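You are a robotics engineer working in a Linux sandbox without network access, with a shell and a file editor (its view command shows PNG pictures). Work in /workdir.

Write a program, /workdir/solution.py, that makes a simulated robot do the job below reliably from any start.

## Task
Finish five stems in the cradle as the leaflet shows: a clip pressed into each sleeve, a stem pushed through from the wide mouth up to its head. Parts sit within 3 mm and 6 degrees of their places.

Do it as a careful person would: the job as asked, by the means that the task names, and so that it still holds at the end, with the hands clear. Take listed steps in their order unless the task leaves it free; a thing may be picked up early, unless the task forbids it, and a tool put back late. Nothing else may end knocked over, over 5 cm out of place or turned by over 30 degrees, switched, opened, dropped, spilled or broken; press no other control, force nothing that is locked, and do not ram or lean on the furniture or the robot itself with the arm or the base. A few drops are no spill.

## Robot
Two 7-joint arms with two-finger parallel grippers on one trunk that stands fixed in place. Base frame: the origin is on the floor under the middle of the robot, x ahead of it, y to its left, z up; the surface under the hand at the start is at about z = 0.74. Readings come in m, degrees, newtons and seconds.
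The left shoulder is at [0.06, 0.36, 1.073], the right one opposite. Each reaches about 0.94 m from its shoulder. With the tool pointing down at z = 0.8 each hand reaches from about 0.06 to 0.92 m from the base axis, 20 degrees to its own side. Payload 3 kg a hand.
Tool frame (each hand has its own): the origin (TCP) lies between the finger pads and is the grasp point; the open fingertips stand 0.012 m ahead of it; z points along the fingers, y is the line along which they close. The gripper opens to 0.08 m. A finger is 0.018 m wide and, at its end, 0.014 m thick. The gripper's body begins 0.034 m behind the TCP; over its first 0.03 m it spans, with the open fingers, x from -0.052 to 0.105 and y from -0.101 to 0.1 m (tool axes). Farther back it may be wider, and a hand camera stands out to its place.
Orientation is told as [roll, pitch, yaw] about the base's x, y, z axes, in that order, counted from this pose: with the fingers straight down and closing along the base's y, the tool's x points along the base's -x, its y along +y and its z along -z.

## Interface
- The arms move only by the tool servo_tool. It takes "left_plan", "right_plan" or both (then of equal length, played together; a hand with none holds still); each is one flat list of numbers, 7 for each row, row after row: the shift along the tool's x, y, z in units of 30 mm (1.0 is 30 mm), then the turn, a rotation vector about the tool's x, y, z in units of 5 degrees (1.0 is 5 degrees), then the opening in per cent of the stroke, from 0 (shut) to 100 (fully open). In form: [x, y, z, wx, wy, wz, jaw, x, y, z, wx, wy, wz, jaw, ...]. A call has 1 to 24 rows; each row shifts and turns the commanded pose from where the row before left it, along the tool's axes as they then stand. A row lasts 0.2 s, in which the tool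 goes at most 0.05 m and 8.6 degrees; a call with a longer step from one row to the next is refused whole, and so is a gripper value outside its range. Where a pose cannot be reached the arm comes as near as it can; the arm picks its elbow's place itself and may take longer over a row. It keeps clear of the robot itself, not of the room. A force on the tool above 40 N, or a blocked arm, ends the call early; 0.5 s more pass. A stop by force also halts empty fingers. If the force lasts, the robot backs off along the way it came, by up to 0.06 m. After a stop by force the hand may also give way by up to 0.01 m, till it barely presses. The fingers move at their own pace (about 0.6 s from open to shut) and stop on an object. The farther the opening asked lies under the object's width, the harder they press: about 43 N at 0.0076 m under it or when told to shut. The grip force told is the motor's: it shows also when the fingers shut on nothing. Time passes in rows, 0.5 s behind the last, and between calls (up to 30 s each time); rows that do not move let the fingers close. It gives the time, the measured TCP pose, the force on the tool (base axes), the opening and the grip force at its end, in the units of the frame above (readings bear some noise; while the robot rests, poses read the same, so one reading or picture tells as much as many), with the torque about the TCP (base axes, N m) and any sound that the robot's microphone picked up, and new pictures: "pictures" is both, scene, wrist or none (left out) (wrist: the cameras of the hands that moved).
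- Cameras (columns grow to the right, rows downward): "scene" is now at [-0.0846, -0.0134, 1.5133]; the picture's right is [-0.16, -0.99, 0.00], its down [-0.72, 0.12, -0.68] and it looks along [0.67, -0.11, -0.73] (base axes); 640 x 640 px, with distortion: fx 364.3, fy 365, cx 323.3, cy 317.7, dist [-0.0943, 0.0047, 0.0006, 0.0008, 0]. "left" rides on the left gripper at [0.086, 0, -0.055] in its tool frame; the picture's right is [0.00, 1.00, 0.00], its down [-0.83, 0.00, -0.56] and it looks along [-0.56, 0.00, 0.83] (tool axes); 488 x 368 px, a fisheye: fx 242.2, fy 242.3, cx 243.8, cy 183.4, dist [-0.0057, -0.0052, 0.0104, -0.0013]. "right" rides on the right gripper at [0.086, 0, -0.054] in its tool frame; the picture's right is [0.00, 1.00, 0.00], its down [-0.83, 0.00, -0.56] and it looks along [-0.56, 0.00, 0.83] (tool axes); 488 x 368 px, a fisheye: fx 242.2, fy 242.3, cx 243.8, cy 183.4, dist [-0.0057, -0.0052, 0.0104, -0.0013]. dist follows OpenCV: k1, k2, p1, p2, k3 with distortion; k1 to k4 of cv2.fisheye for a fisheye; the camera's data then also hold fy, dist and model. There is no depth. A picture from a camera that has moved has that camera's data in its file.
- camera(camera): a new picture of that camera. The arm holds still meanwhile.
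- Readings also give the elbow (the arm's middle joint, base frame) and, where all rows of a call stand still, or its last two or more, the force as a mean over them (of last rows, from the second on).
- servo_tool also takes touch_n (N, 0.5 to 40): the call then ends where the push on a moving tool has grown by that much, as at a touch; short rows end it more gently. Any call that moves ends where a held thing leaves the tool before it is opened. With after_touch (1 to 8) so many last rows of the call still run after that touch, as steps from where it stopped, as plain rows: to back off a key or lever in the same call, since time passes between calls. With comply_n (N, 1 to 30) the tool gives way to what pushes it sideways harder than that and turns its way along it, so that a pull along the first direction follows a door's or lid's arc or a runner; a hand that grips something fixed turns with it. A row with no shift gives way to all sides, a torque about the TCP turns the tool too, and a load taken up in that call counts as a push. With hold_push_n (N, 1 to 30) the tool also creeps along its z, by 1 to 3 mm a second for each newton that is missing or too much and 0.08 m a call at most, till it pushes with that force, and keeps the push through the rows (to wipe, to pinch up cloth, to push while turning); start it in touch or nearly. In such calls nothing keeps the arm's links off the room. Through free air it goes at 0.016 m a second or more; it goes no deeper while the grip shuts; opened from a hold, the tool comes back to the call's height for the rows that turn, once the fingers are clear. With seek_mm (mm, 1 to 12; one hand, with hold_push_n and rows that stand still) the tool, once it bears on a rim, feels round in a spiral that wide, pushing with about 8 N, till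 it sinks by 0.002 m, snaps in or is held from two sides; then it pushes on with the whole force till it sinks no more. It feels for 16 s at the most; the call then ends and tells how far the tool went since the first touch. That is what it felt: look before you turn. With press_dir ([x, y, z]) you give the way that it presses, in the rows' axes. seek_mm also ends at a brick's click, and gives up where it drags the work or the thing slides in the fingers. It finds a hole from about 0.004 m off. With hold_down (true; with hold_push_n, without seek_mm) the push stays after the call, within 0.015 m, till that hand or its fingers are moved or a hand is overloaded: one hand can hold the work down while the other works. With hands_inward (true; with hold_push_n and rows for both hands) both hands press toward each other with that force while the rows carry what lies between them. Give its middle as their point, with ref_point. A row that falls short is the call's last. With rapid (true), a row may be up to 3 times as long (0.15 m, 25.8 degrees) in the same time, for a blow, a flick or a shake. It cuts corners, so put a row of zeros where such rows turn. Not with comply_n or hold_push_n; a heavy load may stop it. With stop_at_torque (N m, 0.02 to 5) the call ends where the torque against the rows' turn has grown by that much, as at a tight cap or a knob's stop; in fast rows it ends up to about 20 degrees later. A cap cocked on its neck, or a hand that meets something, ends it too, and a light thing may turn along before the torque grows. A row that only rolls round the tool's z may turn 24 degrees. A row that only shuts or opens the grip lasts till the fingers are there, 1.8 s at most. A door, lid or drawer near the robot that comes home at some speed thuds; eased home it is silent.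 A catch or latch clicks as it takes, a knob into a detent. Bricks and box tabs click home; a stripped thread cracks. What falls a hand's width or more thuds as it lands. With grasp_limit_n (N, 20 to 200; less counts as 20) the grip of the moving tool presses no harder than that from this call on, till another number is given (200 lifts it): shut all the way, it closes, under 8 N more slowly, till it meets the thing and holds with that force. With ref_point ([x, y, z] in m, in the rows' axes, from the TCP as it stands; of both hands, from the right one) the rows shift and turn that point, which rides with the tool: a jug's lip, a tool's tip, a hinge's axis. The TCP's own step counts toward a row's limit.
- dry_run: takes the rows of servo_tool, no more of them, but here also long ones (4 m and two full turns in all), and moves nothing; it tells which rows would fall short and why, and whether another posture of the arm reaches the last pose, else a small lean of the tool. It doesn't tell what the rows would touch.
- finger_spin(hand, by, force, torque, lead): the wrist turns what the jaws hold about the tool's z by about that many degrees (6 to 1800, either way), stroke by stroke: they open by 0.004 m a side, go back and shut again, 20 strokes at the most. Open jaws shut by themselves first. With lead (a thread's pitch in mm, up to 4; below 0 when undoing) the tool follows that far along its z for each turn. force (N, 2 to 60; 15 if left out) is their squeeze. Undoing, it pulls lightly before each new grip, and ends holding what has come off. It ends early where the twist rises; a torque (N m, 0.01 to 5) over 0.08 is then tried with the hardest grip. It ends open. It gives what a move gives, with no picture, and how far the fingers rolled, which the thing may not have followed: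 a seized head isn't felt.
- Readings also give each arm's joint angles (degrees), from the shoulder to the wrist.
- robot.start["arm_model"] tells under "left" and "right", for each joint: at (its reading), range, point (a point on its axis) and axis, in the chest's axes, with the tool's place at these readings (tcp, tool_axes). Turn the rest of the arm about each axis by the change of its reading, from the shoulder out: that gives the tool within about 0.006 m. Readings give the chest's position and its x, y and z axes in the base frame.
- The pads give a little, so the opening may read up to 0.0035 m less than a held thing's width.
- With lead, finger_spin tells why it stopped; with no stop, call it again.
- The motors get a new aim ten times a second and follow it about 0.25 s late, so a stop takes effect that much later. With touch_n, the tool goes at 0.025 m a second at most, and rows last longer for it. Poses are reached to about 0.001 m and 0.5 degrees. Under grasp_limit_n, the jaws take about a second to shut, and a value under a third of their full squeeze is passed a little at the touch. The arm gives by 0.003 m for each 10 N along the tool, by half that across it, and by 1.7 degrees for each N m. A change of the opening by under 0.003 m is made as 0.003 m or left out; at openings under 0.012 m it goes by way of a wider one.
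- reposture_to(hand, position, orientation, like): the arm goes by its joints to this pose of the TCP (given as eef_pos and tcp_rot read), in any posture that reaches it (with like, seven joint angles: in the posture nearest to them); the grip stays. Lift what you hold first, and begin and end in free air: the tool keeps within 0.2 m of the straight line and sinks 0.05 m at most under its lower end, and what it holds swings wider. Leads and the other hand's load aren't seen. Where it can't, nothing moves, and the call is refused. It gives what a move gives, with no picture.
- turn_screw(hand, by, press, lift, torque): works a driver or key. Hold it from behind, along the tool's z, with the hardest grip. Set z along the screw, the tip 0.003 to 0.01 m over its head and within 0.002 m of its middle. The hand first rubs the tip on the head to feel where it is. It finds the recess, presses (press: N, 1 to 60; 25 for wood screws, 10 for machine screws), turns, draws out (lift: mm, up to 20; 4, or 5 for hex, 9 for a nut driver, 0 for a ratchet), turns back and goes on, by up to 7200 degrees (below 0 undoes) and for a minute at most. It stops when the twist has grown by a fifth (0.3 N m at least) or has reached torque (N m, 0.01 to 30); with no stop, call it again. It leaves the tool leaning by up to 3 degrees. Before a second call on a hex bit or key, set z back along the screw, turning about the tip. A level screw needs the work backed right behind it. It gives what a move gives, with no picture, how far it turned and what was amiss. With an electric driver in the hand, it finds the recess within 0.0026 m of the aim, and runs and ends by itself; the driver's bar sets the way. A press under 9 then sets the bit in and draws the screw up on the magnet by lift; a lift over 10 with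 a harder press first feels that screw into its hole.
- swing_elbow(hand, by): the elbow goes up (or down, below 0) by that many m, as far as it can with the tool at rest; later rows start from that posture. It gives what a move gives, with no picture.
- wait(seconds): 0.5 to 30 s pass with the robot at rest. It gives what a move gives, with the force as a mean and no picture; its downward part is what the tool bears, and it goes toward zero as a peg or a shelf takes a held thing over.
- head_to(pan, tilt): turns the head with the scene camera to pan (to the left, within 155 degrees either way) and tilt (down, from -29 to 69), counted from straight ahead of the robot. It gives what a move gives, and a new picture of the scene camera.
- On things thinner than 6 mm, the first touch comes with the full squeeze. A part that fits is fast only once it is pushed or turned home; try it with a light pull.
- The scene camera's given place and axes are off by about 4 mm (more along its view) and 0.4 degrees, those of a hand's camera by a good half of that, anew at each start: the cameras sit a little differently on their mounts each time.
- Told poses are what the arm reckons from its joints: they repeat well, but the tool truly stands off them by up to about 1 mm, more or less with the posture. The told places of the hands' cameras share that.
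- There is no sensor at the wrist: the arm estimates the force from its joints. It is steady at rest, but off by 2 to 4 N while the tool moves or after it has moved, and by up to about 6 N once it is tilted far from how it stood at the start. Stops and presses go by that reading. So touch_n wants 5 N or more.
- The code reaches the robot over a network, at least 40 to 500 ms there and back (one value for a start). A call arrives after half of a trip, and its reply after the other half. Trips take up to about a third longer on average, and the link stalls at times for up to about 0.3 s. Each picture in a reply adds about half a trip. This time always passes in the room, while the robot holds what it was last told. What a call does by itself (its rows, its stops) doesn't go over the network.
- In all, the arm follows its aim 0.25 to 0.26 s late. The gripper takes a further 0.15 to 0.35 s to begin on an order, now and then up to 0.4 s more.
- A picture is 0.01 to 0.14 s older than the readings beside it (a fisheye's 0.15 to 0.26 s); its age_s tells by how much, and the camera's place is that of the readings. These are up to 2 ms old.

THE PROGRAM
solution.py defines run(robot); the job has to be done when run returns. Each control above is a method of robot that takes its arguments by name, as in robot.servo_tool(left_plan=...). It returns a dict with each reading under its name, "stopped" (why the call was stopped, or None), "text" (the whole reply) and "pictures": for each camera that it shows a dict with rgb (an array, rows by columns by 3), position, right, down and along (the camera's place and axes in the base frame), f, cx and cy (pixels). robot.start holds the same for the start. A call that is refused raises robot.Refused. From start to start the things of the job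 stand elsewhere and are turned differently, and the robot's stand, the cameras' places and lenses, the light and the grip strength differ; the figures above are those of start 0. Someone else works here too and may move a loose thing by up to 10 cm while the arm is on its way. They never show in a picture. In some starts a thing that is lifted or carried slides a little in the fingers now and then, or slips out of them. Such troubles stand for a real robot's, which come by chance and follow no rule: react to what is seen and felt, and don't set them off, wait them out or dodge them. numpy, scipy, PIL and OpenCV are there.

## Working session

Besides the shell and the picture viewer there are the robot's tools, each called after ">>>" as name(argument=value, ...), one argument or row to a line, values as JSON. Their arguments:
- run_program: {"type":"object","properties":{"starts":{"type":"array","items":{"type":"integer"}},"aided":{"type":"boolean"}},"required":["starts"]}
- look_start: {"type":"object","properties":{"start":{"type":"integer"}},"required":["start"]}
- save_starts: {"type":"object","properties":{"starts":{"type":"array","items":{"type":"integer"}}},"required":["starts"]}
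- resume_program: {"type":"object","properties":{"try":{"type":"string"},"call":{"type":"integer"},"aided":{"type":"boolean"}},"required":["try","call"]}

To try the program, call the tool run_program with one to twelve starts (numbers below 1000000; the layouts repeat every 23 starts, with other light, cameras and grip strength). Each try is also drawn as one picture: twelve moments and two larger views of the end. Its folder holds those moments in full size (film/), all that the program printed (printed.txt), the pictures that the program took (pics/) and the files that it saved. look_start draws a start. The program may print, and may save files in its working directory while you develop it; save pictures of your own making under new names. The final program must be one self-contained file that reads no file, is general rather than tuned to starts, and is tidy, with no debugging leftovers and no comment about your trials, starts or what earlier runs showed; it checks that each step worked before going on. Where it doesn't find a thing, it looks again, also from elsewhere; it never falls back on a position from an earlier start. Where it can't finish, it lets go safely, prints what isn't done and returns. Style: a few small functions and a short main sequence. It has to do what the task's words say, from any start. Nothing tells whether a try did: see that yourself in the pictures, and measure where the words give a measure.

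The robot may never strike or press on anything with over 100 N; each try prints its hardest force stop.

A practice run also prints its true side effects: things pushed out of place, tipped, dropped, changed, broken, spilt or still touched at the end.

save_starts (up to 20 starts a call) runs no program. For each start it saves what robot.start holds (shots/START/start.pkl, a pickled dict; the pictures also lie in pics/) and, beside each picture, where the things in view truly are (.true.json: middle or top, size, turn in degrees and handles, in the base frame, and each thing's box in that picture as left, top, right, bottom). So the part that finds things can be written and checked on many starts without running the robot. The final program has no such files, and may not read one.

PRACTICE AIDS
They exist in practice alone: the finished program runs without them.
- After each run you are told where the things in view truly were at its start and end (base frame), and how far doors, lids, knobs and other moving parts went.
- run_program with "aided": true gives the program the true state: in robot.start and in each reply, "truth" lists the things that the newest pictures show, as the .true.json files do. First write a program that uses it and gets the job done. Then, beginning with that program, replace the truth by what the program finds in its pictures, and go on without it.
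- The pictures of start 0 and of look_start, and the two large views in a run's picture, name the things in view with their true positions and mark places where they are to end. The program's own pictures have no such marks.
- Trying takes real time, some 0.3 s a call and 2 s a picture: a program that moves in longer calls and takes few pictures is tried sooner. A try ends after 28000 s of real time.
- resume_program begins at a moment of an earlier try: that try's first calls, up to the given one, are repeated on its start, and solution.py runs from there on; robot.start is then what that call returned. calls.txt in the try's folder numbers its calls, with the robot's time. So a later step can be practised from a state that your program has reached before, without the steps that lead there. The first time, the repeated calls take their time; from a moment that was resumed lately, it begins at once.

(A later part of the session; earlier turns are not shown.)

```bash
cd /workdir && cat src/d_arms.py src/e_plan.py src/f_job.py
```

```text
# ---------------------------------------------------------------- the arms

class Hand:
    """One arm. Rows are relative, so the commanded pose (aim, angles) is kept here."""

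    def __init__(self, robot, name):
        self.robot, self.name = robot, name
        self.side = 1 if name == 'left' else -1
        self.shoulder = 1000 * np.add(robot.start['chest position'], robot.start['arm_model'][name]['point'][0])
        self.snaps = 0
        self.read(robot.start)
        self.sync()
        self.jaw = self.gap
        place, axes = camera_pose(robot.start['pictures'][name])
        self.camera_place, self.camera_axes = self.axes.T @ (place - self.p), axes @ self.axes

    def read(self, reply):
        self.p = np.array(reply[self.name + '_eef_pos']) * 1000
        self.axes = turn('xyz', reply[self.name + '_tcp_rot']) @ FINGERS_DOWN
        self.gap = reply[self.name + '_finger_gap'] * 1000
        self.swivel, self.twist = reply[self.name + '_joint angles'][2::4]
        self.snaps += reply['text'].count('snap')

    def sync(self):
        self.aim, self.angles = self.p, angles_of(self.axes, bearing(self.p - self.shoulder) + self.side * self.twist)

    def reach(self, p, angles):
        """How a pose strains the arm (infinitely, if it is too far or the wrist cannot turn so), and the yaw as the wrist counts it."""
        along = attitude(angles)[..., 2]
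        to_wrist = p - 207 * along - self.shoulder
        span = np.hypot((to_wrist * along).sum(axis=-1), np.linalg.norm(np.cross(to_wrist, along), axis=-1) - 88)
        twist = wrap(self.side * (bearing(to_wrist) - np.asarray(angles)[..., 0]) - 45) + 45
        possible = (span > 330) & (span < 714.5) & (np.abs(twist - 45) < 140)
        return np.where(possible, (np.maximum(span - 706, 0) / 6) ** 2, np.inf), bearing(to_wrist) - self.side * twist

    def rows(self, way, step, swing):
        """Servo rows through a list of (place, angles), from the commanded pose on."""
        rows, p, angles = [], self.aim, self.angles
        for goal, goal_angles in way:
            count = int(np.ceil(max(np.linalg.norm(goal - p) / step, np.linalg.norm(goal_angles - angles) / swing, 1)))
            for next_p, next_angles in zip(np.linspace(p, goal, count + 1)[1:], np.linspace(angles, goal_angles, count + 1)[1:]):
                axes = attitude(angles)
                spin = Rotation.from_matrix(axes.T @ attitude(next_angles)).as_rotvec(degrees=True)
                rows.append(np.r_[axes.T @ (next_p - p) / 30, spin / 5, np.clip(self.jaw / 0.8, 0, 100)])
                p, angles = next_p, next_angles
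        return rows

    def follow(self, way, jaw=None, step=45, swing=8, rest=0, **options):
        """Moves through the poses; False if the move was stopped."""
        self.jaw = self.jaw if jaw is None else jaw
        rows = self.rows(way + way[-1:] * rest, step, swing)
        for first in range(0, len(rows), 24):
            reply = self.robot.servo_tool(**{self.name + '_plan': np.ravel(rows[first:first + 24]).tolist()}, **options)
            self.read(reply)
            if reply['stopped'] or 'out of reach' in reply['text']:
                self.sync()
                return False
        self.aim, self.angles = way[-1]
        return True

    def go(self, p, angles=None, **options):
        return self.follow([(p, self.angles if angles is None else angles)], **options)

    def rise(self, by, **options):
        return self.go(self.aim + by * UP, **options)

    def grip(self, jaw, **options):
        return self.go(self.aim, jaw=jaw, **options)

    def settle(self, p, within):
        """Moves to p nearby, and corrects the aim till the hand is measured to stand there."""
        if np.linalg.norm(p - self.p) > 2:
            self.go(p, rest=1)
        for _ in range(4):
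            if (np.abs(p - self.p) < within).all() or not self.go(self.aim + 0.7 * (p - self.p), rest=1):
                break

    def lower(self, p):
        """Lowers the hand to p; False if it touched something on the way."""
        self.settle(np.r_[p[:2], self.p[2]], 0.9)
        for height, within in ((p[2] + 9, 1.5), (p[2], 0.4)):
            if not any(self.p[2] < height + 1 or self.rise(height - self.p[2], touch_n=6) for _ in range(2)):
                return self.p[2] < p[2] + 2
            self.settle(np.r_[p[:2], min(height, self.p[2] + 2)], [0.7, 0.7, within])
        return True

    def press(self):
        """Presses down with a growing force till something snaps, and eases off again."""
        start, aim, snaps = self.p, self.aim, self.snaps
        down = 0.15 * heading(bearing(self.shoulder - start)) - UP
        for depth in (5, 3, 3, 3, 3):
            if self.snaps == snaps:
                self.go(self.aim + depth * down + (start - self.p) * [0.6, 0.6, 0], step=1.7)
        self.go(aim, step=5, rest=1)
        return self.snaps > snaps

    def wound_up(self):
        return abs(self.swivel) > 55 and not self.holds()

    def unwind(self):
        """Brings the elbow back on top; the hand has to be in free air."""
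        like = [-self.side * bearing(self.p - self.shoulder), 0, 0, 120, 0, 60, self.twist]
        orientation = Rotation.from_matrix(self.axes @ FINGERS_DOWN).as_euler('xyz', degrees=True)
        with contextlib.suppress(self.robot.Refused):
            self.read(self.robot.reposture_to(hand=self.name, position=list(self.p / 1000), orientation=list(orientation), like=like))
        self.sync()

    def let_go(self):
        self.grip(min(self.gap + 13, 80))
        self.rise(20, step=10)

    def holds(self):
        return self.jaw == 0 and self.gap > 3

    def look(self):
        self.go(self.aim, rest=1)
        return View(self.robot.camera(camera=self.name)['pictures'][self.name], self, self.p)


# ---------------------------------------------------------------- planning

def hand_model():
    """Points on the underside of the shut hand, and how far each moves with the opening."""
    across = np.linspace(-1, 1, 15)
    fingers = np.vstack([grid(xs, across * outer, [z]) for xs, outer, z in (
        ((-8.7, 0, 8.7), 14, 12), ((-8.7, 8.7), 14, 4), ((-8.7, 8.7), 15, -6), ((-8.7, 8.7), 28, -20))])
    body = np.vstack([grid((-21, 0, 21), np.linspace(-100, 100, 23), [-33.5]), grid((-32, 32), across * 100, [-70]),
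                      grid((-52, -36), (-16, 0, 16), (-39, -77)), grid((74, 90, 107), (-20, -7, 7, 20), (-46, -79)),
                      grid((-50, 50), (-30, 0, 30), (-105, -200))])
    spread = np.r_[np.resize(across / 2, len(fingers)), np.zeros(len(body))]
    return np.vstack([fingers, body]), np.outer(spread, [0, 1, 0])


HAND_POINTS, HAND_SPREAD = hand_model()


def hand_points(p, angles, opening):
    return p[..., None, :] + (HAND_POINTS + np.multiply.outer(opening, HAND_SPREAD)) @ np.swapaxes(attitude(angles), -1, -2)


def grasp_table(middle, angles, opening, cost, lies=0, square=False, depth=None):
    """Hand poses in a part's frame, with `middle` at a depth between the pads, or else at their lowest edge.

    `lies` is the hand's yaw to the part once the jaws have turned it; a square grasp holds it by its ends.
    """
    if depth is None:
        between = np.array([0, 0, 12]) + np.outer(np.sign(angles[:, 1]), [-8.7, 0, 0])
        middle = middle + np.outer(np.abs(np.sin(np.radians(angles[:, 2]))) * (opening / 2 + 14), UP)
    else:
        between = np.outer(depth, [0, 0, 1])
    table = np.recarray(len(angles), [('tcp', float, 3), ('angles', float, 3), ('opening', float), ('cost', float),
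                                      ('lies', float), ('square', bool)])
    table.tcp = middle - np.einsum('nij,nj->ni', attitude(angles), between)
    table.angles, table.opening, table.cost, table.lies, table.square = angles, opening, cost, lies, square
    return table


def patch_shift(lean, depth):
    """A leaning pad touches a part in a triangle: how far behind that its lowest corner is."""
    return np.sign(lean) * np.minimum(0.67 * depth / np.tan(np.radians(2 * np.abs(lean) + 1e-6)), 2 + depth / 2.2)


def sleeve_grasps():
    """By the ends, or across the barrel; an askew sleeve turns between the jaws."""
    leans = (0, 15, 25, 35, 45, -15)
    yaw, lean, x, z = grid((90, -90), leans, (0, -3, 3), (-3, 1.5)).T
    middle = heading(yaw) * patch_shift(lean, 8 - z)[:, None] + np.c_[x, 0 * x, z]
    ends = grasp_table(middle, np.c_[yaw, lean, 0 * yaw], 80.0, abs(lean - 27) / 20 + abs(x) / 2 + (z + 3) / 3,
                       yaw, (lean > 20) & (x == 0))
    lies, askew, lean, x = grid((0, 180), range(-45, 46, 15), leans, (-21, 26)).T
    middle = heading(lies + askew) * patch_shift(lean, 7)[:, None] + np.c_[x, 0 * x, 0 * x - 4.5]
    sides = grasp_table(middle, np.c_[lies + askew, lean, 0 * lean], 28 + 0.7 * abs(askew),
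                        2 + abs(askew) / 15 + abs(lean - 20) / 20, lies)
    return np.concatenate([ends, sides]).view(np.recarray)


def clip_grasps(kind):
    """Besides the square grasps: askew ones, ones by an edge, and ones in which a finger sweeps the clip along."""
    length, width, height = 2 * SHAPES[kind][0].max(axis=0)
    yaw, lean, roll, aside, sweep = grid(np.arange(-180, 180, 7.5), (0, 10, 20, 25, 30, 35, 45, -15), (0, -4, 4),
                                         range(-2, 3), (0, -3, 3, -16, 16, -28, 28)).T
    lies = np.round(yaw / 90) * 90
    square = (abs(yaw) == 90) & (lean >= 20) & (roll == 0) & (aside == 0) & (sweep == 0)
    opening = abs(heading(yaw)) @ [width, length, 0] + 7 + 2 * np.maximum(abs(sweep) - 1, 0)
    depth = height - np.where(square, 2.9, 1.0)
    patch = (depth - abs(roll) * (opening + 28) / 115) / np.sin(np.radians(2 * abs(lean) + 1)) * 2
    overhang = np.maximum(np.where(abs(lies) == 90, width, length) - patch, 0)
    cost = (((yaw - lies) / 20) ** 2 + abs(yaw - lies) * overhang / 20 + abs(sweep) / 8 + abs(aside) / 2 + abs(roll) / 2
            + abs(lean - 22) / 30)
    shift = patch_shift(lean, depth) + aside * np.where(lean == 0, 4.2, 2)
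    middle = heading(yaw) * shift[:, None] + heading(yaw + 90) * sweep[:, None] + np.outer(height / 2 - depth, UP)
    return grasp_table(middle, np.c_[yaw, lean, roll], opening, cost, lies, square)[(roll == 0) | (abs(sweep) < 4)]


def presses():
    """Poses of the shut hand in which its lowest point is at the origin."""
    yaw, lean, roll, along = grid(range(-180, 180, 15), (0, 10, 20, 30, 40, 50, -15), range(-16, 17, 8), (-1, 0, 1)).T
    middle = heading(yaw + 90) * (14 * np.sign(roll) + 10 * along)[:, None]
    cost = abs(roll) / 6 + abs(along) + abs(lean) / 20
    return grasp_table(middle, np.c_[yaw, lean, roll], 0.0, cost)[(roll == 0) | (along == 0)]


def tip_grasps(kind, lean, shift):
    """A clip that is taken by its ends at one lean and let go at the other falls on its next face."""
    yaw = np.array([90.0] if 'side' in kind else [90.0, -90.0])
    middle = heading(yaw) * shift + (0.6 + SHAPES[kind][0][:, 2].min()) * UP
    return grasp_table(middle, np.c_[yaw, 0 * yaw + lean, 0 * yaw], 19.0, 0, yaw)


def head_grasps(rolled):
    """Grasps of a stem's head. Rolled towards the robot, the arm reaches farther."""
    lean, roll, depth = grid((-26, -20, -14, -7, 0), range(0, -19, -2), (6.5, 8, 9.5)).T
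    cost = abs(roll) / 8 + abs(lean + 17) / 20 + abs(depth - 7) / 3
    return grasp_table(np.array([1.5, 0, 0]), np.c_[0 * lean, lean, roll * rolled], 17.0, cost, depth=depth)


def carrying_grasps():
    """Upright grasps of a stem, by choice of its head."""
    along, yaw, depth = grid((6, 45, 65, 85, 105, 125, 145), (0, 180), (9.5, 11)).T
    cost = (along > 6) * (2.5 + abs(along - 85) / 30) + yaw / 90 + (depth - 9.5)
    return grasp_table(np.outer(along, [1, 0, 0]), np.c_[yaw, 0 * yaw, 0 * yaw], np.where(along > 6, 12.0, 18.0), cost, depth=depth)


def combs():
    """Poses of the open hand astride a stem's shaft, just behind the tip's hinge."""
    yaw, lean = grid((0, 180), range(-20, 41, 10)).T
    return grasp_table(np.array([180, 0, 0]), np.c_[yaw, lean, 0 * yaw], 26.0, abs(lean) / 20, depth=5 + 0 * yaw)


def pushes():
    """Poses of the shut hand in which a fingertip's corner stands behind a stem's head, beside the cord."""
    yaw, lean = grid((90, 100, 110), (25, 35, 40, 45, 50)).T
    table = grasp_table(np.array([0, 1.5, 0]), np.c_[yaw, lean, 0 * yaw], 0.0, abs(lean - 40) / 15 + (yaw - 90) / 20, depth=12 + 0 * yaw)
    table.tcp -= attitude(table.angles) @ [8.7, -14, 0]
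    return table


def nudges():
    """Poses of the half open hand in which the lowest corner of a pad is at the origin and faces along x."""
    yaw, lean, roll = grid((90, -90), (25, 35), range(-20, 21, 5)).T
    table = grasp_table(3 * heading(yaw), np.c_[yaw, lean, roll], 26.0, abs(roll) / 5, depth=12 + 0 * yaw)
    table.tcp += attitude(table.angles) @ [8.7, 0, 0] - attitude(table.angles)[..., 1] * 13 * np.sign(yaw)[:, None]
    return table


GRASPS = {kind: clip_grasps(kind) if 'clip' in kind else sleeve_grasps() for kind in SHAPES if kind[:4] in ('clip', 'slee')}
PRESSES, PUSHES, COMBS, NUDGES = presses(), pushes(), combs(), nudges()
STEM_CARRIES, STEM_GRASPS, STEM_HOLDS = carrying_grasps(), head_grasps(False), head_grasps(True)


def pose_on(part, grasp):
    return part.at(grasp.tcp), grasp.angles + [part.yaw, 0, 0]


@dataclass(eq=False)
class Move:
    """A way to bring a part to a goal: the hand, its grasp, and its poses at both ends."""
    cost: float
    hand: Hand
    grasp: np.record
    part: Thing
    goal: Thing
    start: tuple
    end: tuple

    def carried(self, point):
        """Where a point on the part's x axis is now, if the part has not slid since the jaws centred it."""
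        in_tool = (self.part.at(point) - self.start[0]) @ attitude(self.start[1]) * [1, 0, 1]
        return self.hand.p + self.hand.axes @ in_tool


def cost_of(move):
    return move.cost


class Room:
    """The free space above the table. After failures, doubt makes the choice among grasps vary."""

    def __init__(self, heights, doubt=0):
        self.doubt = doubt
        margins = (1, 2, 4, 7, 12)
        grown = [maximum_filter(heights, 2 * margin + 1) for margin in margins]
        self.maps = [tops + (margin - 1) / 2 * (tops > TABLE + 20) for tops, margin in zip(grown, margins)]

    def leeway(self, points):
        """How many of the five ever wider margins round each set of points are free."""
        cells = cell_of(points)
        return sum((heights[cells] < points[..., 2]).all(axis=-1) for heights in self.maps)

    def cost(self, hand, p, angles, opening):
        """What the hand risks in each of the poses: infinite if it is blocked or out of reach."""
        cost = hand.reach(p, angles)[0]
        near = np.flatnonzero(cost < np.inf)
        for some in np.array_split(near, len(near) // 1000 + 1) * (len(near) > 0):
            leeway = self.leeway(hand_points(p[some], angles[some], np.broadcast_to(opening, len(p))[some]))
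            cost[some] += np.array([np.inf, 6, 3, 1.2, 0.4, 0])[leeway]
        return cost

    def cheapest(self, hands, part, *stages):
        """The best move of a part. Each stage is a table of grasps and the place where the hand takes them up."""
        moves = []
        for hand in hands:
            cost = stages[0][0].cost + self.doubt * np.random.random(len(stages[0][0]))
            for grasps, place in stages:
                left = np.isfinite(cost)
                if left.any():
                    cost[left] += self.cost(hand, *pose_on(place, grasps[left]), grasps.opening[left])
            best = cost.argmin()
            start, end = [pose_on(place, grasps[best]) for grasps, place in (stages[0], stages[-1])]
            moves.append(Move(cost[best], hand, stages[0][0][best], part, stages[-1][1], start, end))
        return min(moves, key=cost_of)

    def straight(self, hands, part, goals):
        """The best move that finishes with a part: to a goal, the first ones rather, or else over on its next face."""
        if part.kind not in ('sleeve', 'clip'):
            move = self.cheapest(hands, part, (tip_grasps(part.kind, -22, -7), part), (tip_grasps(part.kind, 47, 6), part))
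            return replace(move, goal=replace(part, kind='clip on its side', yaw=move.end[1][0] - 90))
        square, shut = [GRASPS[part.kind][GRASPS[part.kind].square] for _ in range(2)]
        shut.opening = 0
        moves = [self.cheapest(hands, part, (square, part), (shut, replace(goal, p=goal.p + 5 * UP))) for goal in goals]
        moves = [replace(move, goal=goal, end=pose_on(goal, move.grasp)) for move, goal in zip(moves, goals)]
        return min(moves, key=lambda move: move.cost + goals.index(move.goal))

    def aside(self, hands, part, goals, spots):
        """The best move to a free spot from which the part can go straight on."""
        pick = self.cheapest(hands[:1], part, (GRASPS[part.kind], part))
        moves = []
        for spot, yaw in itertools.product(spots if pick.cost < np.inf else [], range(0, 360, 30)):
            p, angles = pose_on(Thing(part.kind, spot, yaw + pick.grasp.lies - pick.grasp.angles[0]), pick.grasp)
            risk = self.cost(pick.hand, p[None], angles[None], pick.grasp.opening)[0]
            if risk < 2:
                goal = Thing(part.kind, spot, yaw)
                onward = min(self.straight(hands, goal, goals).cost, 6)
                moves.append(replace(pick, cost=pick.cost + risk + onward, goal=goal, end=(p, angles)))
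        return min(moves, key=cost_of, default=replace(pick, cost=np.inf))

    def drag(self, hands, part):
        """The best way to slide a clip under a fingertip to where it can be gripped."""
        top, plain = SHAPES[part.kind][0][:, 2].max() * UP, GRASPS[part.kind][GRASPS[part.kind].cost < 1.5]
        moves = []
        for length, way in grid((20, 35, 50, 75, 100), range(0, 360, 15)):
            path = part.p + np.outer(np.linspace(0, length, 13), heading(way))
            floor = self.maps[1][cell_of(path)]
            goal = replace(part, p=np.r_[path[-1, :2], floor[-1]] + top)
            if floor[2:].max() < part.p[2]:
                onward = self.cheapest(hands, goal, (plain, goal)).cost + length / 30 + (part.p[2] - goal.p[2]) / 4
                if onward < min([9] + [move.cost for move in moves]):
                    move = self.cheapest(hands, part, *[(PRESSES, replace(part, p=p + top)) for p in path[::4]])
                    moves.append(replace(move, cost=move.cost / 2 + onward, goal=goal))
        return moves


# ---------------------------------------------------------------- moving about

CRUISE = TABLE + 62


class Unfinished(Exception):
    """A step of the job cannot be done."""


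class Mishap(Exception):
    """A part was lost on the way, or would not go in."""


class Rig:
    """Both hands and the bench that they work on."""

    def __init__(self, robot):
        self.left, self.right = self.hands = [Hand(robot, 'left'), Hand(robot, 'right')]
        self.bench = Bench()

    def other(self, hand):
        return self.left if hand is self.right else self.right

    def room(self, hand):
        """The free space for a hand. The other one is in its way only while it holds something."""
        heights, other = self.bench.heights(), self.other(hand)
        if other.holds():
            paint(heights, np.vstack(hand_points(other.p + grid((-50, 50), (-50, 50), [0]), other.angles, 40)))
        return Room(heights)

    def glide(self, hand, p, angles, **options):
        """Takes the hand up, over everything on the table and clear of the leaflet, to a pose at or above p."""
        room, way = self.room(hand), []
        if np.linalg.norm(hand.aim - hand.p) > 2.5:
            hand.sync()
        angles = np.r_[hand.reach(p, angles)[1], angles[1:]]
        count = int(max(np.linalg.norm(p - hand.aim) / 38, np.linalg.norm(angles - hand.angles) / 7.8)) + 2
        for index, pose in enumerate(np.linspace(np.r_[hand.aim, hand.angles], np.r_[p, angles], count)):
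            q, turned = pose[:3], pose[3:]
            q[2] += max(CRUISE - hand_points(q, turned, hand.jaw)[:, 2].min(), 0)
            inward = q + np.outer(np.arange(0, 200, 4) * (0 < index < count - 1), heading(bearing(hand.shoulder - q)))
            way.append((inward[np.argmax(room.cost(hand, inward, np.tile(turned, (50, 1)), 80) < 1.1)], turned))
        return hand.follow(way[:1] + way, rest=1, **options)

    def park(self, hand):
        p = np.array([480.0, 540 * hand.side, 1020])
        if apart(hand.aim, p) > 50:
            twist = np.clip(hand.side * (bearing(p - hand.shoulder) - hand.angles[0]), -80, 170)
            self.glide(hand, p, np.array([bearing(p - hand.shoulder) - hand.side * twist, 0, 0]))
        if hand.wound_up() and apart(hand.p, p) < 50:
            hand.unwind()

    def travel(self, hand, p, angles, **options):
        if not self.other(hand).holds():
            self.park(self.other(hand))
        if hand.wound_up():
            self.park(hand)
        return self.glide(hand, p, angles, **options)

    def carry(self, hand, p, angles):
        if not self.travel(hand, p, angles) or not hand.holds():
            raise Mishap

    def look_at(self, p, offsets, hands=None):
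        """A picture of p, with the camera at one of the offsets from it: by choice, as far off as the first."""
        yaw, lean, index = grid(range(-180, 180, 15), range(0, 51, 10), range(len(offsets))).T
        angles, offsets = np.c_[yaw, lean, 0 * yaw], offsets[index.astype(int)]
        axes, distance = attitude(angles), np.linalg.norm(offsets, axis=1)
        askew = np.degrees(np.arccos(np.clip((axes @ [0.31, 0, -0.95] * offsets).sum(axis=1) / distance, -1, 1)))
        options = []
        for hand in hands or self.hands:
            poses = p + offsets - axes @ hand.camera_place
            cost = (abs(distance - distance[0]) / 15 + np.where(askew < 24, askew / 25, np.inf)
                    + abs(hand.reach(poses, angles)[1] - hand.angles[0]) / 120 + apart(hand.aim, p) / 300)
            cost[askew < 24] += 2 * self.room(hand).cost(hand, poses[askew < 24], angles[askew < 24], 80)
            options.append((cost.min(), hand, poses[cost.argmin()], angles[cost.argmin()]))
        for cost, hand, pose, angles in sorted(options, key=lambda option: option[0]):
            if cost < np.inf and self.travel(hand, pose, angles, jaw=80):
                if pose[2] < hand.aim[2]:
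                    hand.go(pose, touch_n=8)
                return hand.look()
        return None

    def look_down(self, p, heights, hands=None):
        return self.look_at(p, np.outer(heights, UP), hands)

    def sweep(self, shift, height):
        """Pictures of the whole work area."""
        stops = [(self.right, 625, -270), (self.right, 830, -270), (self.right, 830, -70), (self.right, 625, -70),
                 (self.left, 625, 390), (self.left, 830, 390), (self.left, 830, 170), (self.left, 625, 170)]
        views = [self.look_down(np.array([x, y, TABLE]) + shift, [height, height + 40], [hand]) for hand, x, y in stops]
        return [view for view in views if view]

    def note_all(self, views):
        self.bench.note([thing for view in views
                         for thing in self.bench.dark_parts(view) + self.bench.stems(view) + find_bar(view)])

    def survey(self):
        """Calibrates the hand cameras, and finds the cradle and the parts."""
        views = self.sweep(np.zeros(3), 230)
        for hand in self.hands:
            hand.camera_place += np.median([camera_offset(view)[0] for view in views if view.hand is hand], axis=0)
        views = [View(view.picture, view.hand, view.tcp) for view in views]
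        cradle = spot_cradle(views) or spot_cradle(views + self.sweep(np.array([-40, 90, 0]), 280))
        if not cradle:
            raise Unfinished('the cradle was not found')
        view = self.look_down(cradle.at([0, np.mean(STRIP), 0]), [190, 230])
        self.bench.note([stem for view in views for stem in find_stems(view)])
        self.bench.furnish(fit_cradle(view, cradle), views)
        self.note_all(views + [view])
```

```bash
cd /workdir && cat src/g_steps.py src/i_main.py
```

```text
# ---------------------------------------------------------------- sleeves and clips

def inspect(rig, part, hands=None):
    """Looks closely at a part. Gives it as it lies now (None if it is gone) and the hand that saw it."""
    bench, kind = rig.bench, part.kind.split()[0]
    for _ in range(3):
        view = rig.look_down(part.p, [80, 95, 110, 130, 160, 200] if kind == 'clip' else [160, 190, 230], hands)
        bench.things = [thing for thing in bench.things if thing is not part]
        near = [seen for seen in (bench.dark_parts(view) if view else []) if seen.kind == kind and apart(seen.p, part.p) < 45]
        if not near:
            break
        seen = min(near, key=lambda seen: apart(seen.p, part.p) - 30 * seen.score)
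        moved = apart(seen.p, part.p)
        part = read_clip(view, seen, part.yaw) if kind == 'clip' else seen
        if part.score < 0.3:
            break
        bench.note([part])
        if moved < 12:
            return part, view.hand
    rig.note_all(filter(None, [rig.look_down(part.p, [230, 270])]))
    return None, None


def plan(rig, part, goals, hands):
    """The next move for a part: straight on if that is safe enough, else to a better place."""
    heights, doubt = rig.bench.heights(part), rig.bench.doubt(part)
    if on_block(part):
        heights[heights == POSTS] -= 8
    room = Room(heights, doubt)
    move = room.straight(hands, part, goals)
    if move.cost < 4:
        return move
    spots = rig.bench.free_spots(part)[:60:6]
    moves = [room.aside(sorted(rig.hands, key=lambda other: other is not hand), part, goals, spots) for hand in hands]
    move = min(moves + [replace(move, cost=move.cost + 2)], key=cost_of)
    if part.kind != 'sleeve' and move.cost > 8 - 3 * doubt:
        return min([replace(move, cost=move.cost + 3 * doubt)] + room.drag(hands, part), key=cost_of)
    return move


def take(rig, move):
    """Grips the part and lifts it; True if the jaws hold it."""
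    hand, (p, angles) = move.hand, move.start
    if not rig.travel(hand, p, angles, jaw=move.grasp.opening) or not hand.lower(p):
        return False
    hand.grip(0, grasp_limit_n=30)
    move.start = hand.p, angles_of(hand.axes, angles[0])
    move.end[0][2] += hand.p[2] - p[2]
    hand.rise(25, step=10)
    if hand.holds():
        rig.bench.things.remove(move.part)
    return hand.holds()


def drag(rig, move):
    """Slides the part under the shut fingers' tip."""
    hand, (p, angles) = move.hand, move.start
    if rig.travel(hand, p, angles, jaw=0) and hand.lower(p):
        hand.rise(-3, step=1.5)
        hand.go(hand.aim + move.end[0] - p, step=4, rest=1)
        rig.bench.things.remove(move.part)
        rig.bench.note([move.goal])
    hand.rise(20, step=10)


def set_down(rig, move):
    rig.carry(move.hand, *move.end)
    move.hand.lower(move.end[0])
    move.hand.let_go()
    rig.bench.note([move.goal])


def size_up(rig, part, goals):
    """The next move for a part, as the hand that is to make it sees the part; None if it is gone or cannot be moved."""
    part, seer = inspect(rig, part)
    move = part and plan(rig, part, goals, rig.hands)
    if part and move.hand is not seer and move.cost < np.inf:
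        part, seer = inspect(rig, part, [move.hand])
        move = part and plan(rig, part, goals, [seer])
    return move if part and move.cost < np.inf else None


def fetch(rig, kind, goals):
    """Gets a part into a hand that can set it in one of the goals, moving it about first if need be."""
    bench, move = rig.bench, None
    for search in range(5):
        for _ in range(9):
            if not bench.loose(kind):
                break
            part = move.goal if move and move.goal in bench.things else max(bench.loose(kind), key=bench.promise)
            move = size_up(rig, part, goals)
            if move and move.grasp.opening == 0:
                bench.setbacks.append(move.part.p)
                drag(rig, move)
            elif not move or not take(rig, move):
                bench.setbacks.append(move.part.p if move else part.p)
            elif move.goal in goals:
                return move
            else:
                set_down(rig, move)
        rig.note_all(rig.sweep(np.array([45, 100, 0]) * (-1) ** search, 190))
    raise Unfinished(f'no {kind} could be taken')


def in_hand(view, move):
    """The held part as the picture shows it; the jaws have centred it, so it can only be off to their side."""
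    held = replace(move.goal, p=move.goal.p + view.tcp - move.end[0])
    return view.fit(held, [0, 5, 0])


def seat_sleeve(rig, stations):
    """Sets a sleeve in one of these stations. Till it is seen to lie between the lips, the jaws centre it anew."""
    seats = [station.seat for station in stations]
    move = fetch(rig, 'sleeve', seats)
    hand, station = move.hand, stations[seats.index(move.goal)]
    rig.carry(hand, *move.end)
    view = hand.look()
    p = hand.p + rig.bench.seat_in(view, station).p - in_hand(view, move).p
    for play in (1.2, 1.4, 2):
        if hand.lower(p) and not hand.holds():
            hand.grip(0)
        hand.let_go()
        station.sleeve = rig.bench.sleeve_in(hand.look(), station, play)
        if station.sleeve:
            return
        hand.grip(80)
    raise Mishap


def press_clip(rig, stations):
    """Presses a clip into the sleeve of one of these stations, till it is heard to snap in."""
    pockets = [pocket_of(station.sleeve) for station in stations]
    move = fetch(rig, 'clip', pockets)
    hand, (p, angles), station = move.hand, move.end, stations[pockets.index(move.goal)]
    rig.carry(hand, p + heading(angles[0]) * (22 - 29 * np.tan(np.radians(53 - angles[1]))), angles)
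    view = hand.look()
    pocket, held = pocket_of(view.fit(station.sleeve, [3, 3, 2])), in_hand(view, move)
    for target in pocket.at([(0, 0, 0), (0, -1, 0), (0, 1, 0), (1.3, 0, 0), (-1.3, 0, 0)]):
        hand.settle(view.tcp + target - held.p + 3 * UP, 0.45)
        hand.rise(-3, step=1.5)
        station.clip = hand.press()
        if station.clip:
            return hand.let_go()
        hand.rise(3)
    raise Mishap


def lay_down(rig, hand):
    """Lays the sleeve or clip that a hand holds on a free spot of the table."""
    spots = rig.bench.free_spots(Thing('sleeve' if hand.gap > 13 else 'clip', hand.p, 0)) + 16 * UP
    costs = rig.room(hand).cost(hand, spots, np.tile(hand.angles, (len(spots), 1)), 80)
    spot = spots[np.argmin(costs + np.arange(len(spots)) / 50)]
    if rig.travel(hand, spot, hand.angles):
        hand.lower(spot - 12 * UP)
    hand.let_go()


def check_sleeves(rig):
    """Looks over the cradle. A sleeve that a second, closer look does not show to lie properly counts as loose again."""
    bench = rig.bench
    overview = rig.look_down(bench.stations[2].seat.p, [160, 190, 230])
    for station in bench.stations:
        if station.sleeve and not station.stem:
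            seen = overview and bench.sleeve_in(overview, station, 2.4)
            if not seen and (close := rig.look_down(station.seat.p, [130, 160, 200])):
                station.sleeve = bench.sleeve_in(close, station, 2.4)
                rig.note_all([close])
    rig.note_all(filter(None, [overview]))


def recover(rig):
    """Lays down what a hand still holds, and looks round for what was laid down, lost or pushed aside."""
    hand = min(rig.hands, key=lambda hand: hand.p[2])
    if hand.holds():
        lay_down(rig, hand)
    rig.note_all(filter(None, [rig.look_down(np.r_[hand.p[:2], TABLE], [190, 230, 270])]))
    check_sleeves(rig)


# ---------------------------------------------------------------- the job

STEPS = {'sleeve': seat_sleeve, 'clip': press_clip, 'stem': insert_stem}


def missing(bench):
    """For each kind of part that is not yet in everywhere, in the leaflet's order: the stations that lack it."""
    lacking = {kind: [station for station in bench.stations if not getattr(station, kind)] for kind in STEPS}
    return {kind: stations for kind, stations in lacking.items() if stations}


def assemble(rig):
    mishaps = 0
    while todo := missing(rig.bench):
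        kind = next(iter(todo))
        try:
            STEPS[kind](rig, todo[kind])
            if kind == 'clip' and kind not in missing(rig.bench):
                check_sleeves(rig)
        except Mishap:
            mishaps += 1
            if mishaps > 15:
                raise Unfinished(f'the {kind} step keeps going wrong')
            recover(rig)


def run(robot):
    rig = Rig(robot)
    try:
        rig.survey()
        assemble(rig)
    except Unfinished as trouble:
        undone = ', '.join(f'{len(stations)} {kind}(s)' for kind, stations in missing(rig.bench).items())
        print(f'Not finished: {trouble}. Not in place: {undone or "all parts"}.')
    for hand in sorted(rig.hands, key=lambda hand: hand.p[2]):
        if hand.holds():
            lay_down(rig, hand)
        rig.park(hand)
```

```bash
cd /workdir && cat src/h_stems.py
```

```text
# ---------------------------------------------------------------- stems

MOUTH, ALONG = np.array([-34.0, 0, 0]), np.array([1.0, 0, 0])
HEAD, HINGE, READY = np.zeros(3), 203 * ALONG, 228
STEM_LEVELS = (REST_HEIGHT, TABLE + 4)
DODGES = [(3, -2), (3, 1), (0, -2.5), (0, 1.5), (-1.5, -0.5), (4.5, -1), (1.5, -4), (1.5, 3), (-3, -2.5), (-3, 1.5), (1, -1)]


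def look_at_stem(rig, hand, stem, along, sides):
    """A picture of a place on a stem, with the camera so far to one of its sides."""
    view = rig.look_at(stem.at([along, 0, 0]), grid((0, 45, 90), sides, (135, 160)) @ turn('z', stem.yaw).T, [hand])
    if not view:
        raise Mishap
    return view


def meet(view, point, origin, normal):
    """Where the camera's ray through the point meets a plane."""
    return view.place + (point - view.place) * ((origin - view.place) @ normal) / ((point - view.place) @ normal)


def triangulate(above, side, shaft, point):
    """Where a point of a stem is that one view shows: the other view's line of the shaft tells its height."""
    line = side.fit(shaft, [0, 15, 7], side.unlike_stem)
    if line.score < 0.3:
        raise Mishap
    return meet(above, point, side.place, np.cross(line.p - side.place, heading(line.yaw)))


def plan_stem(rig, stem, sleeve, doubt):
    """The best grasp. Its goal is home, unless the hand would have to roll to reach that: then it lets go short."""
    room, moves = Room(rig.bench.heights(stem), doubt), []
    stages = [(STEM_GRASPS, stem)] + [(STEM_HOLDS, stem_in(sleeve, short, -3)) for short in range(235, 110, -15)]
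    for short in (30, 45, 60, 75, 90, 105):
        move = room.cheapest([rig.right], stem, *stages, (STEM_HOLDS, stem_in(sleeve, short, -1.5)))
        moves.append(replace(move, cost=move.cost + 2 + (short / 70) ** 4))
    home = room.cheapest([rig.right], stem, *stages, (STEM_HOLDS, stem_in(sleeve, 12)), (STEM_HOLDS, stem_in(sleeve, 0, 14)))
    if home.end[1][2] > -7:
        moves.append(replace(home, goal=stem_in(sleeve, 0, -0.5), end=(home.end[0] - 14.5 * UP, home.end[1])))
    return min(moves, key=cost_of)


def in_lane(bench):
    """The loose stems that the cord of another would be dragged over on its way into the cradle."""
    return [stem for stem in bench.loose('stem') if bench.cradle.local(stem.at([HEAD, HINGE]))[:, 1].max() > -415]


def next_stem(bench, stems, doubt):
    """While the lane has to be cleared, the outermost stem in it; else the innermost of all."""
    lane = [stem for stem in in_lane(bench) if stem in stems] * (len(in_lane(bench)) > 1)
    return max(lane or stems, key=lambda stem: stem.at(HINGE / 2)[1] * (-1 if lane else 1) + 60 * doubt * np.random.random())


def choose_stem(rig, doubt):
    """Looks afresh at the stem that is next, from above and from a side; gives it, and whether it lies level."""
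    bench = rig.bench
    middle = next_stem(bench, bench.loose('stem'), doubt).at([70, 0, 0])
    above = rig.look_down(middle + np.random.uniform(-15, 15, 3) * doubt, [200, 230, 260], [rig.right])
    seen = bench.stems(above, 0.55 - 0.05 * doubt) if above else []
    bench.things = [thing for thing in bench.things if thing.kind != 'stem' or apart(thing.at([70, 0, 0]), middle) > 20]
    bench.note(seen)
    seen = [stem for stem in seen if stem in bench.things and apart(stem.at([70, 0, 0]), middle) < 125]
    if not seen:
        return None, False
    stem = next_stem(bench, seen, doubt)
    side = look_at_stem(rig, rig.right, stem, 30, (-115, 115))
    stem.p = triangulate(above, side, Thing('shaft', stem.at([88, 0, 0]), stem.yaw), stem.p)
    seen = fit_stem(side, fit_stem(side, stem, [14, 0, 0]), [2, 2, 1])
    height = min(STEM_LEVELS, key=lambda height: abs(height - stem.p[2]))
    if seen.score < 0.35 or abs(height - stem.p[2]) > 2.8:
        stem.p[2] = max(stem.p[2] - 3 * doubt * np.random.random(), TABLE + 4)
        return stem, False
    stem.p = np.r_[stem.at([stem.local(seen.p)[0], 0, 0])[:2], height]
    return stem, True


def set_aside(rig, stem, doubt):
    """Lays a stem on the table beyond the lane, its cord trailed out behind it; True if that was done."""
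    hand, heights = rig.right, rig.bench.heights(stem)
    places = [Thing('stem', rig.bench.cradle.at([-110, y, 4.8]), rig.bench.cradle.yaw) for y in range(-540, -399, 35)]
    ground = level(np.arange(-15, 230, 3), np.arange(-21, 22, 3), 0)
    place = min(places, key=lambda place: (heights[cell_of(place.at(ground))] > TABLE).sum())
    move = Room(heights, doubt).cheapest([hand], stem, (STEM_CARRIES, stem), (STEM_CARRIES, place))
    if move.cost == np.inf or not take(rig, move):
        return False
    p, angles = pose_on(place, move.grasp)
    angles[0] = hand.reach(p, angles)[1]
    way = [(np.r_[p[:2], hand.aim[2]] - behind * heading(place.yaw), angles) for behind in (120, 0)]
    done = hand.follow(way, step=20, swing=4, rest=1) and hand.holds()
    if done:
        hand.lower(p)
        hand.grip(move.grasp.opening)
    hand.rise(25, step=10)
    rig.bench.note([place if done else replace(stem, p=stem.p + (hand.p - move.start[0]) * [1, 1, 0])])
    return done


def roll_stem(rig, stem):
    """Rolls a stem a quarter turn towards its freer side, under the shut fingers' tip."""
    level_tip = PRESSES[PRESSES.cost == 0]
    others = [stem.local(other.p)[1] for other in rig.bench.loose('stem') if other is not stem]
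    travel = 11 if min(others, key=abs, default=1) < 0 else -11
    stages = [(level_tip, replace(stem, p=stem.at([85, aside, 2.5]))) for aside in (-travel / 4, travel * 3 / 4)]
    move = Room(rig.bench.heights(stem)).cheapest([rig.right], stem, *stages)
    if move.cost < np.inf:
        drag(rig, replace(move, goal=stem))


def take_flat(rig, move):
    """Takes a stem by its head. One that the jaws feel to stand on edge is put down again and rolled over."""
    if not take(rig, move):
        return False
    if abs(move.hand.gap - 10.3) < 1.3:
        return True
    move.hand.lower(move.start[0])
    move.hand.let_go()
    rig.bench.note([move.part])
    roll_stem(rig, move.part)
    return False


def fetch_stem(rig, sleeve):
    """Clears the lane of all other stems, and gets one into the right hand with its head flat between the jaws."""
    bench, doubt = rig.bench, 0
    for _ in range(20):
        if not bench.loose('stem'):
            spots = bench.cradle.at(grid((-110, 40), (-470, -270, -70), [0])) + np.random.uniform(-30, 30, 3)
            rig.note_all(filter(None, [rig.look_down(spot, [220, 260]) for spot in spots]))
            continue
        stem, lies_level = choose_stem(rig, doubt)
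        if stem:
            move, crowded = plan_stem(rig, stem, sleeve, doubt), set(in_lane(bench)) - {stem}
            if crowded or move.cost == np.inf or not lies_level:
                doubt *= not set_aside(rig, stem, doubt)
            elif take_flat(rig, move):
                return move
        doubt = min(doubt + 0.25, 2)
    raise Unfinished('no stem could be taken')


def swing_stem(hand, p, angles):
    """Swings the held stem round just above the table, its tip on a straight way, and trails its cord out on the way to p."""
    turned, height = np.r_[hand.reach(p, angles)[1], angles[1:]], max(p[2], hand.aim[2]) + 18
    ends = [q + HINGE[0] * heading(a[0]) for q, a in ((hand.aim, hand.angles), (p - 60 * heading(angles[0]), turned))]
    way = [(np.r_[hinge[:2], height] - HINGE[0] * heading(between[0]), between)
           for hinge, between in zip(np.linspace(*ends, 8), np.linspace(hand.angles, turned, 8))]
    return hand.follow(way + [(np.r_[p[:2], height], turned)], step=22, swing=4.5, rest=1) and hand.holds() and hand.lower(p)


def sight_tip(rig, move, sleeve):
    """Looks at the stem that is held ready with the other hand's camera: its tip's hinge and end, as they stand to the sleeve."""
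    ready = stem_in(sleeve, READY)
    above, side = [look_at_stem(rig, rig.left, ready, 200, sides) for sides in ((0, -20, 20), (-115, 115))]
    line = above.fit(Thing('shaft', ready.at([140, 0, 0]), ready.yaw), [0, 15, 5], above.unlike_stem)
    tip, landmark = fit_tip(above, line), above.fit(sleeve, [3, 3, 0])
    hinge, felt = triangulate(above, side, line, tip.p), move.carried(HINGE)
    if min(line.score, tip.score, landmark.score) < 0.3 or np.linalg.norm(hinge - ready.at(HINGE)) > 28:
        raise Mishap
    if abs(hinge[2] - felt[2]) < 3.5:
        hinge = meet(above, tip.p, (hinge + 2 * felt) / 3, UP)
    end = meet(above, tip.at([22, 0, 0]), hinge, turn('ZX', [ready.yaw, move.end[1][2]])[:, 2])
    return hinge + sleeve.p - landmark.p, end + sleeve.p - landmark.p


def comb_tip(rig, move, sleeve, hinge):
    """Straightens the held stem's folded tip: in the nearest lane, it is drawn back between the other hand's pads."""
    hand, start, forward = move.hand, move.hand.aim, heading(sleeve.yaw)
    shift = rig.bench.stations[-1].seat.p - sleeve.p
    stem = Thing('stem', hinge + shift - HINGE[0] * forward, sleeve.yaw)
    p, angles = Room(rig.bench.heights()).cheapest([rig.left], stem, (COMBS, stem)).start
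    rig.left.rise(25)
    if hand.go(start + shift, step=15, rest=1) and rig.travel(rig.left, p, angles, jaw=26) and rig.left.lower(p):
        rig.left.grip(9)
        hand.go(hand.aim - 50 * forward, step=4, touch_n=7)
    rig.left.grip(26)
    rig.left.rise(30, step=10)
    hand.follow([(start - 50 * forward, hand.angles), (start, hand.angles)], step=15, rest=1)


def steady(rig, sleeve):
    """Holds a sleeve down in its seat with the left hand's fingertip, clear of the right hand's lane."""
    hand, heights = rig.left, rig.bench.heights()
    paint(heights, sleeve.at(grid((-400, -100), (-130, 130), [400])))
    move = Room(heights).cheapest([hand], sleeve, (PRESSES, replace(sleeve, p=sleeve.at([2, 0, 19]))))
    p, angles = move.start
    if move.cost == np.inf or not rig.travel(hand, p, angles, jaw=0):
        return rig.park(hand)
    if hand.lower(p - 7 * UP):
        hand.rise(-3.5, step=1.5)


def feed(hand, sleeve, to_hand, side):
    """Feeds the shaft's blunt end through the bore; where it catches, it is drawn back and tried a little to each side."""
    for aside, higher in DODGES:
        hinge = sleeve.local(hand.p - to_hand)
        if hand.go(hand.aim + (40 - hinge[0]) * heading(sleeve.yaw), step=2.2, touch_n=7):
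            return True
        depth = sleeve.local(hand.p - to_hand)[0]
        if depth < MOUTH[0] - 4:
            break
        back = [hand.aim - 4 * heading(sleeve.yaw), sleeve.at([depth - 4, side * aside, higher]) + to_hand]
        hand.follow([(p, hand.angles) for p in back], rest=1)
    return False


def enter(move, sleeve, hinge, end):
    """Lines the held stem up with the sleeve, leads its hinged tip into the mouth and on through the bore; False if it misses."""
    hand, in_tool = move.hand, (hinge - move.hand.p) @ move.hand.axes
    straighten = Rotation.align_vectors([heading(sleeve.yaw)], [hinge - move.carried(HEAD)])[0].as_matrix()
    angles, bent = angles_of(straighten @ attitude(hand.angles), hand.angles[0]), unit(straighten @ (end - hinge)) @ turn('z', sleeve.yaw)
    side = np.sign(bent[1])
    way = sleeve.at(MOUTH - [30 * bent, 18 * bent, 16 * unit(bent + ALONG), (11, -2.5 * side, 0.5), (6, -1.5 * side, 0.7)])
    hand.go(way[0] - straighten @ hand.axes @ in_tool, angles, step=5)
    to_hand = -hand.axes @ in_tool
    hand.settle(way[0] + to_hand, 0.7)
    if not hand.follow([(p + to_hand + hand.aim - hand.p, angles) for p in way[1:]], step=2.5, rest=1, touch_n=7):
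        return False
    hand.settle(way[-1] + to_hand, 0.7)
    return feed(hand, sleeve, to_hand, side)


def level_out(move, sleeve):
    """Brings a threaded stem's head onto the sleeve's axis, from above, so that the stem bears down on the sleeve."""
    hand = move.hand
    on_axis = hand.aim + sleeve.at(sleeve.local(move.carried(HEAD)) * ALONG) - move.carried(HEAD)
    hand.follow([(on_axis + higher * UP, hand.angles) for higher in (1.5, -0.5)], step=2, rest=1)


def thread(rig, move, sleeve, start):
    """Gets the held stem's tip through the sleeve, which the other hand holds meanwhile."""
    for attempt in range(4):
        hinge, end = sight_tip(rig, move, sleeve)
        if attempt < 3 and unit(end - hinge) @ heading(sleeve.yaw) < 0.78:
            comb_tip(rig, move, sleeve, hinge)
            continue
        steady(rig, sleeve)
        if enter(move, sleeve, hinge, end):
            level_out(move, sleeve)
            rig.left.rise(20, step=10)
            return rig.park(rig.left)
        drawn_back = move.hand.go(start, step=8, rest=1) and move.hand.holds()
        rig.left.rise(20, step=10)
        if not drawn_back:
            break
    raise Mishap


def push_on(move, sleeve):
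    """Pushes a threaded stem to its goal. It rides a little low, lest it lift the sleeve off its seat."""
    hand, forward = move.hand, heading(sleeve.yaw)
    near = move.goal.p - 14 * forward + hand.p - move.carried(HEAD)
    if not hand.go(near + hand.aim - hand.p - 0.5 * UP, touch_n=7) and apart(hand.p, near) > 20:
        raise Mishap
    hand.settle(near, 0.6)
    hand.go(hand.aim + 17 * forward, step=2, touch_n=7)


def set_upright(rig, sleeve, side):
    """Turns a sleeve that has rolled over in its seat upright again: one pad pushes its pocket back on top."""
    stages = [(NUDGES, Thing('pad', sleeve.at([1.5, side * off, 3]), sleeve.yaw - side * 90)) for off in (13.5, 6)]
    move = Room(np.maximum(rig.bench.fixed, rig.bench.leaflet)).cheapest(rig.hands, sleeve, *stages)
    hand, (p, angles) = move.hand, move.start
    if move.cost < np.inf and rig.travel(hand, p, angles, jaw=26) and hand.lower(p):
        hand.follow([(hand.aim + move.end[0] - p + rise * UP, hand.angles) for rise in (0, 7)], step=1.5)
        hand.rise(20, step=10)


def sight_head(rig, sleeve, short):
    """The stem that is in an upright sleeve, how far its head still is from the mouth, and whether it lies flat."""
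    for heights in ([120, 150, 190], [140, 170], [190, 230], [120, 150]):
        if view := rig.look_down(stem_in(sleeve, short).at([15, 0, 0]), heights):
            seen, stem = view.fit(sleeve, [3, 3, 2]), stem_in(sleeve, short)
            for reach in ([20, 2, 0], [2, 2, 1]):
                stem = fit_stem(view, stem, reach, seen)
            if side := rolled_over(view, seen):
                set_upright(rig, sleeve, side)
            elif min(stem.score, seen.score) > 0.4 and apart(seen.p, sleeve.p) < 3.5:
                return stem, -stem_in(seen).local(stem.p)[0], roll_of(view, stem) == 0
    raise Unfinished('a stem is not seen to lie in its sleeve')


def push_home(rig, sleeve, stem):
    """Pushes the stem on with a fingertip, till its head is felt to meet the sleeve."""
    behind = replace(stem, p=stem.at([-6, 0, 0]))
    move = Room(rig.bench.heights()).cheapest([rig.right, rig.left], stem, (PUSHES, behind), (PUSHES, stem_in(sleeve, 3)))
    hand, (p, angles) = move.hand, move.start
    if move.cost < np.inf and rig.travel(hand, p, angles, jaw=0) and hand.lower(p):
        hand.go(hand.aim + move.end[0] - p + 7 * heading(sleeve.yaw), touch_n=6)
        hand.go(hand.p - 3 * heading(sleeve.yaw))
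        hand.rise(25, step=10)


def put_back(rig, move, start):
    """Draws a held stem out of the sleeve, and lays it where it was taken."""
    hand = move.hand
    rig.park(rig.left)
    if hand.holds():
        hand.go(np.r_[start[:2], hand.aim[2]], step=8)
        swing_stem(hand, *move.start)
    hand.let_go()
    rig.bench.note([move.part])


def release_stem(rig, move, sleeve):
    """Lets go of a threaded stem; gives it as it lies and how short it is. If it has rolled over, it is gripped again."""
    hand, p, angles, head = move.hand, move.hand.p, move.hand.angles, move.carried(HEAD)
    hand.grip(17)
    hand.go(hand.aim - 25 * hand.axes[:, 2], step=8)
    stem, short, flat = sight_head(rig, sleeve, -stem_in(sleeve).local(head)[0])
    if not flat:
        p = p - stem.local(head)[0] * heading(sleeve.yaw)
        if rig.travel(hand, p, angles, jaw=19) and hand.lower(p):
            hand.grip(0)
        raise Mishap
    return stem, short


def insert_stem(rig, stations):
    """Pushes a stem through the sleeve of the first of these stations, till its head is seen to be home."""
    sleeve = stations[0].sleeve
    move = fetch_stem(rig, sleeve)
    start = move.end[0] + stem_in(sleeve, READY).p - move.goal.p
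    try:
        if not swing_stem(move.hand, start, move.end[1]):
            raise Mishap
        thread(rig, move, sleeve, start)
        push_on(move, sleeve)
        stem, short = release_stem(rig, move, sleeve)
    except Mishap:
        put_back(rig, move, start)
        raise
    for _ in range(3):
        if short > 1.8:
            push_home(rig, sleeve, stem)
            stem, short, _ = sight_head(rig, sleeve, 0)
    if short > 2.5:
        raise Unfinished('a stem does not go home')
    stations[0].stem = True
```

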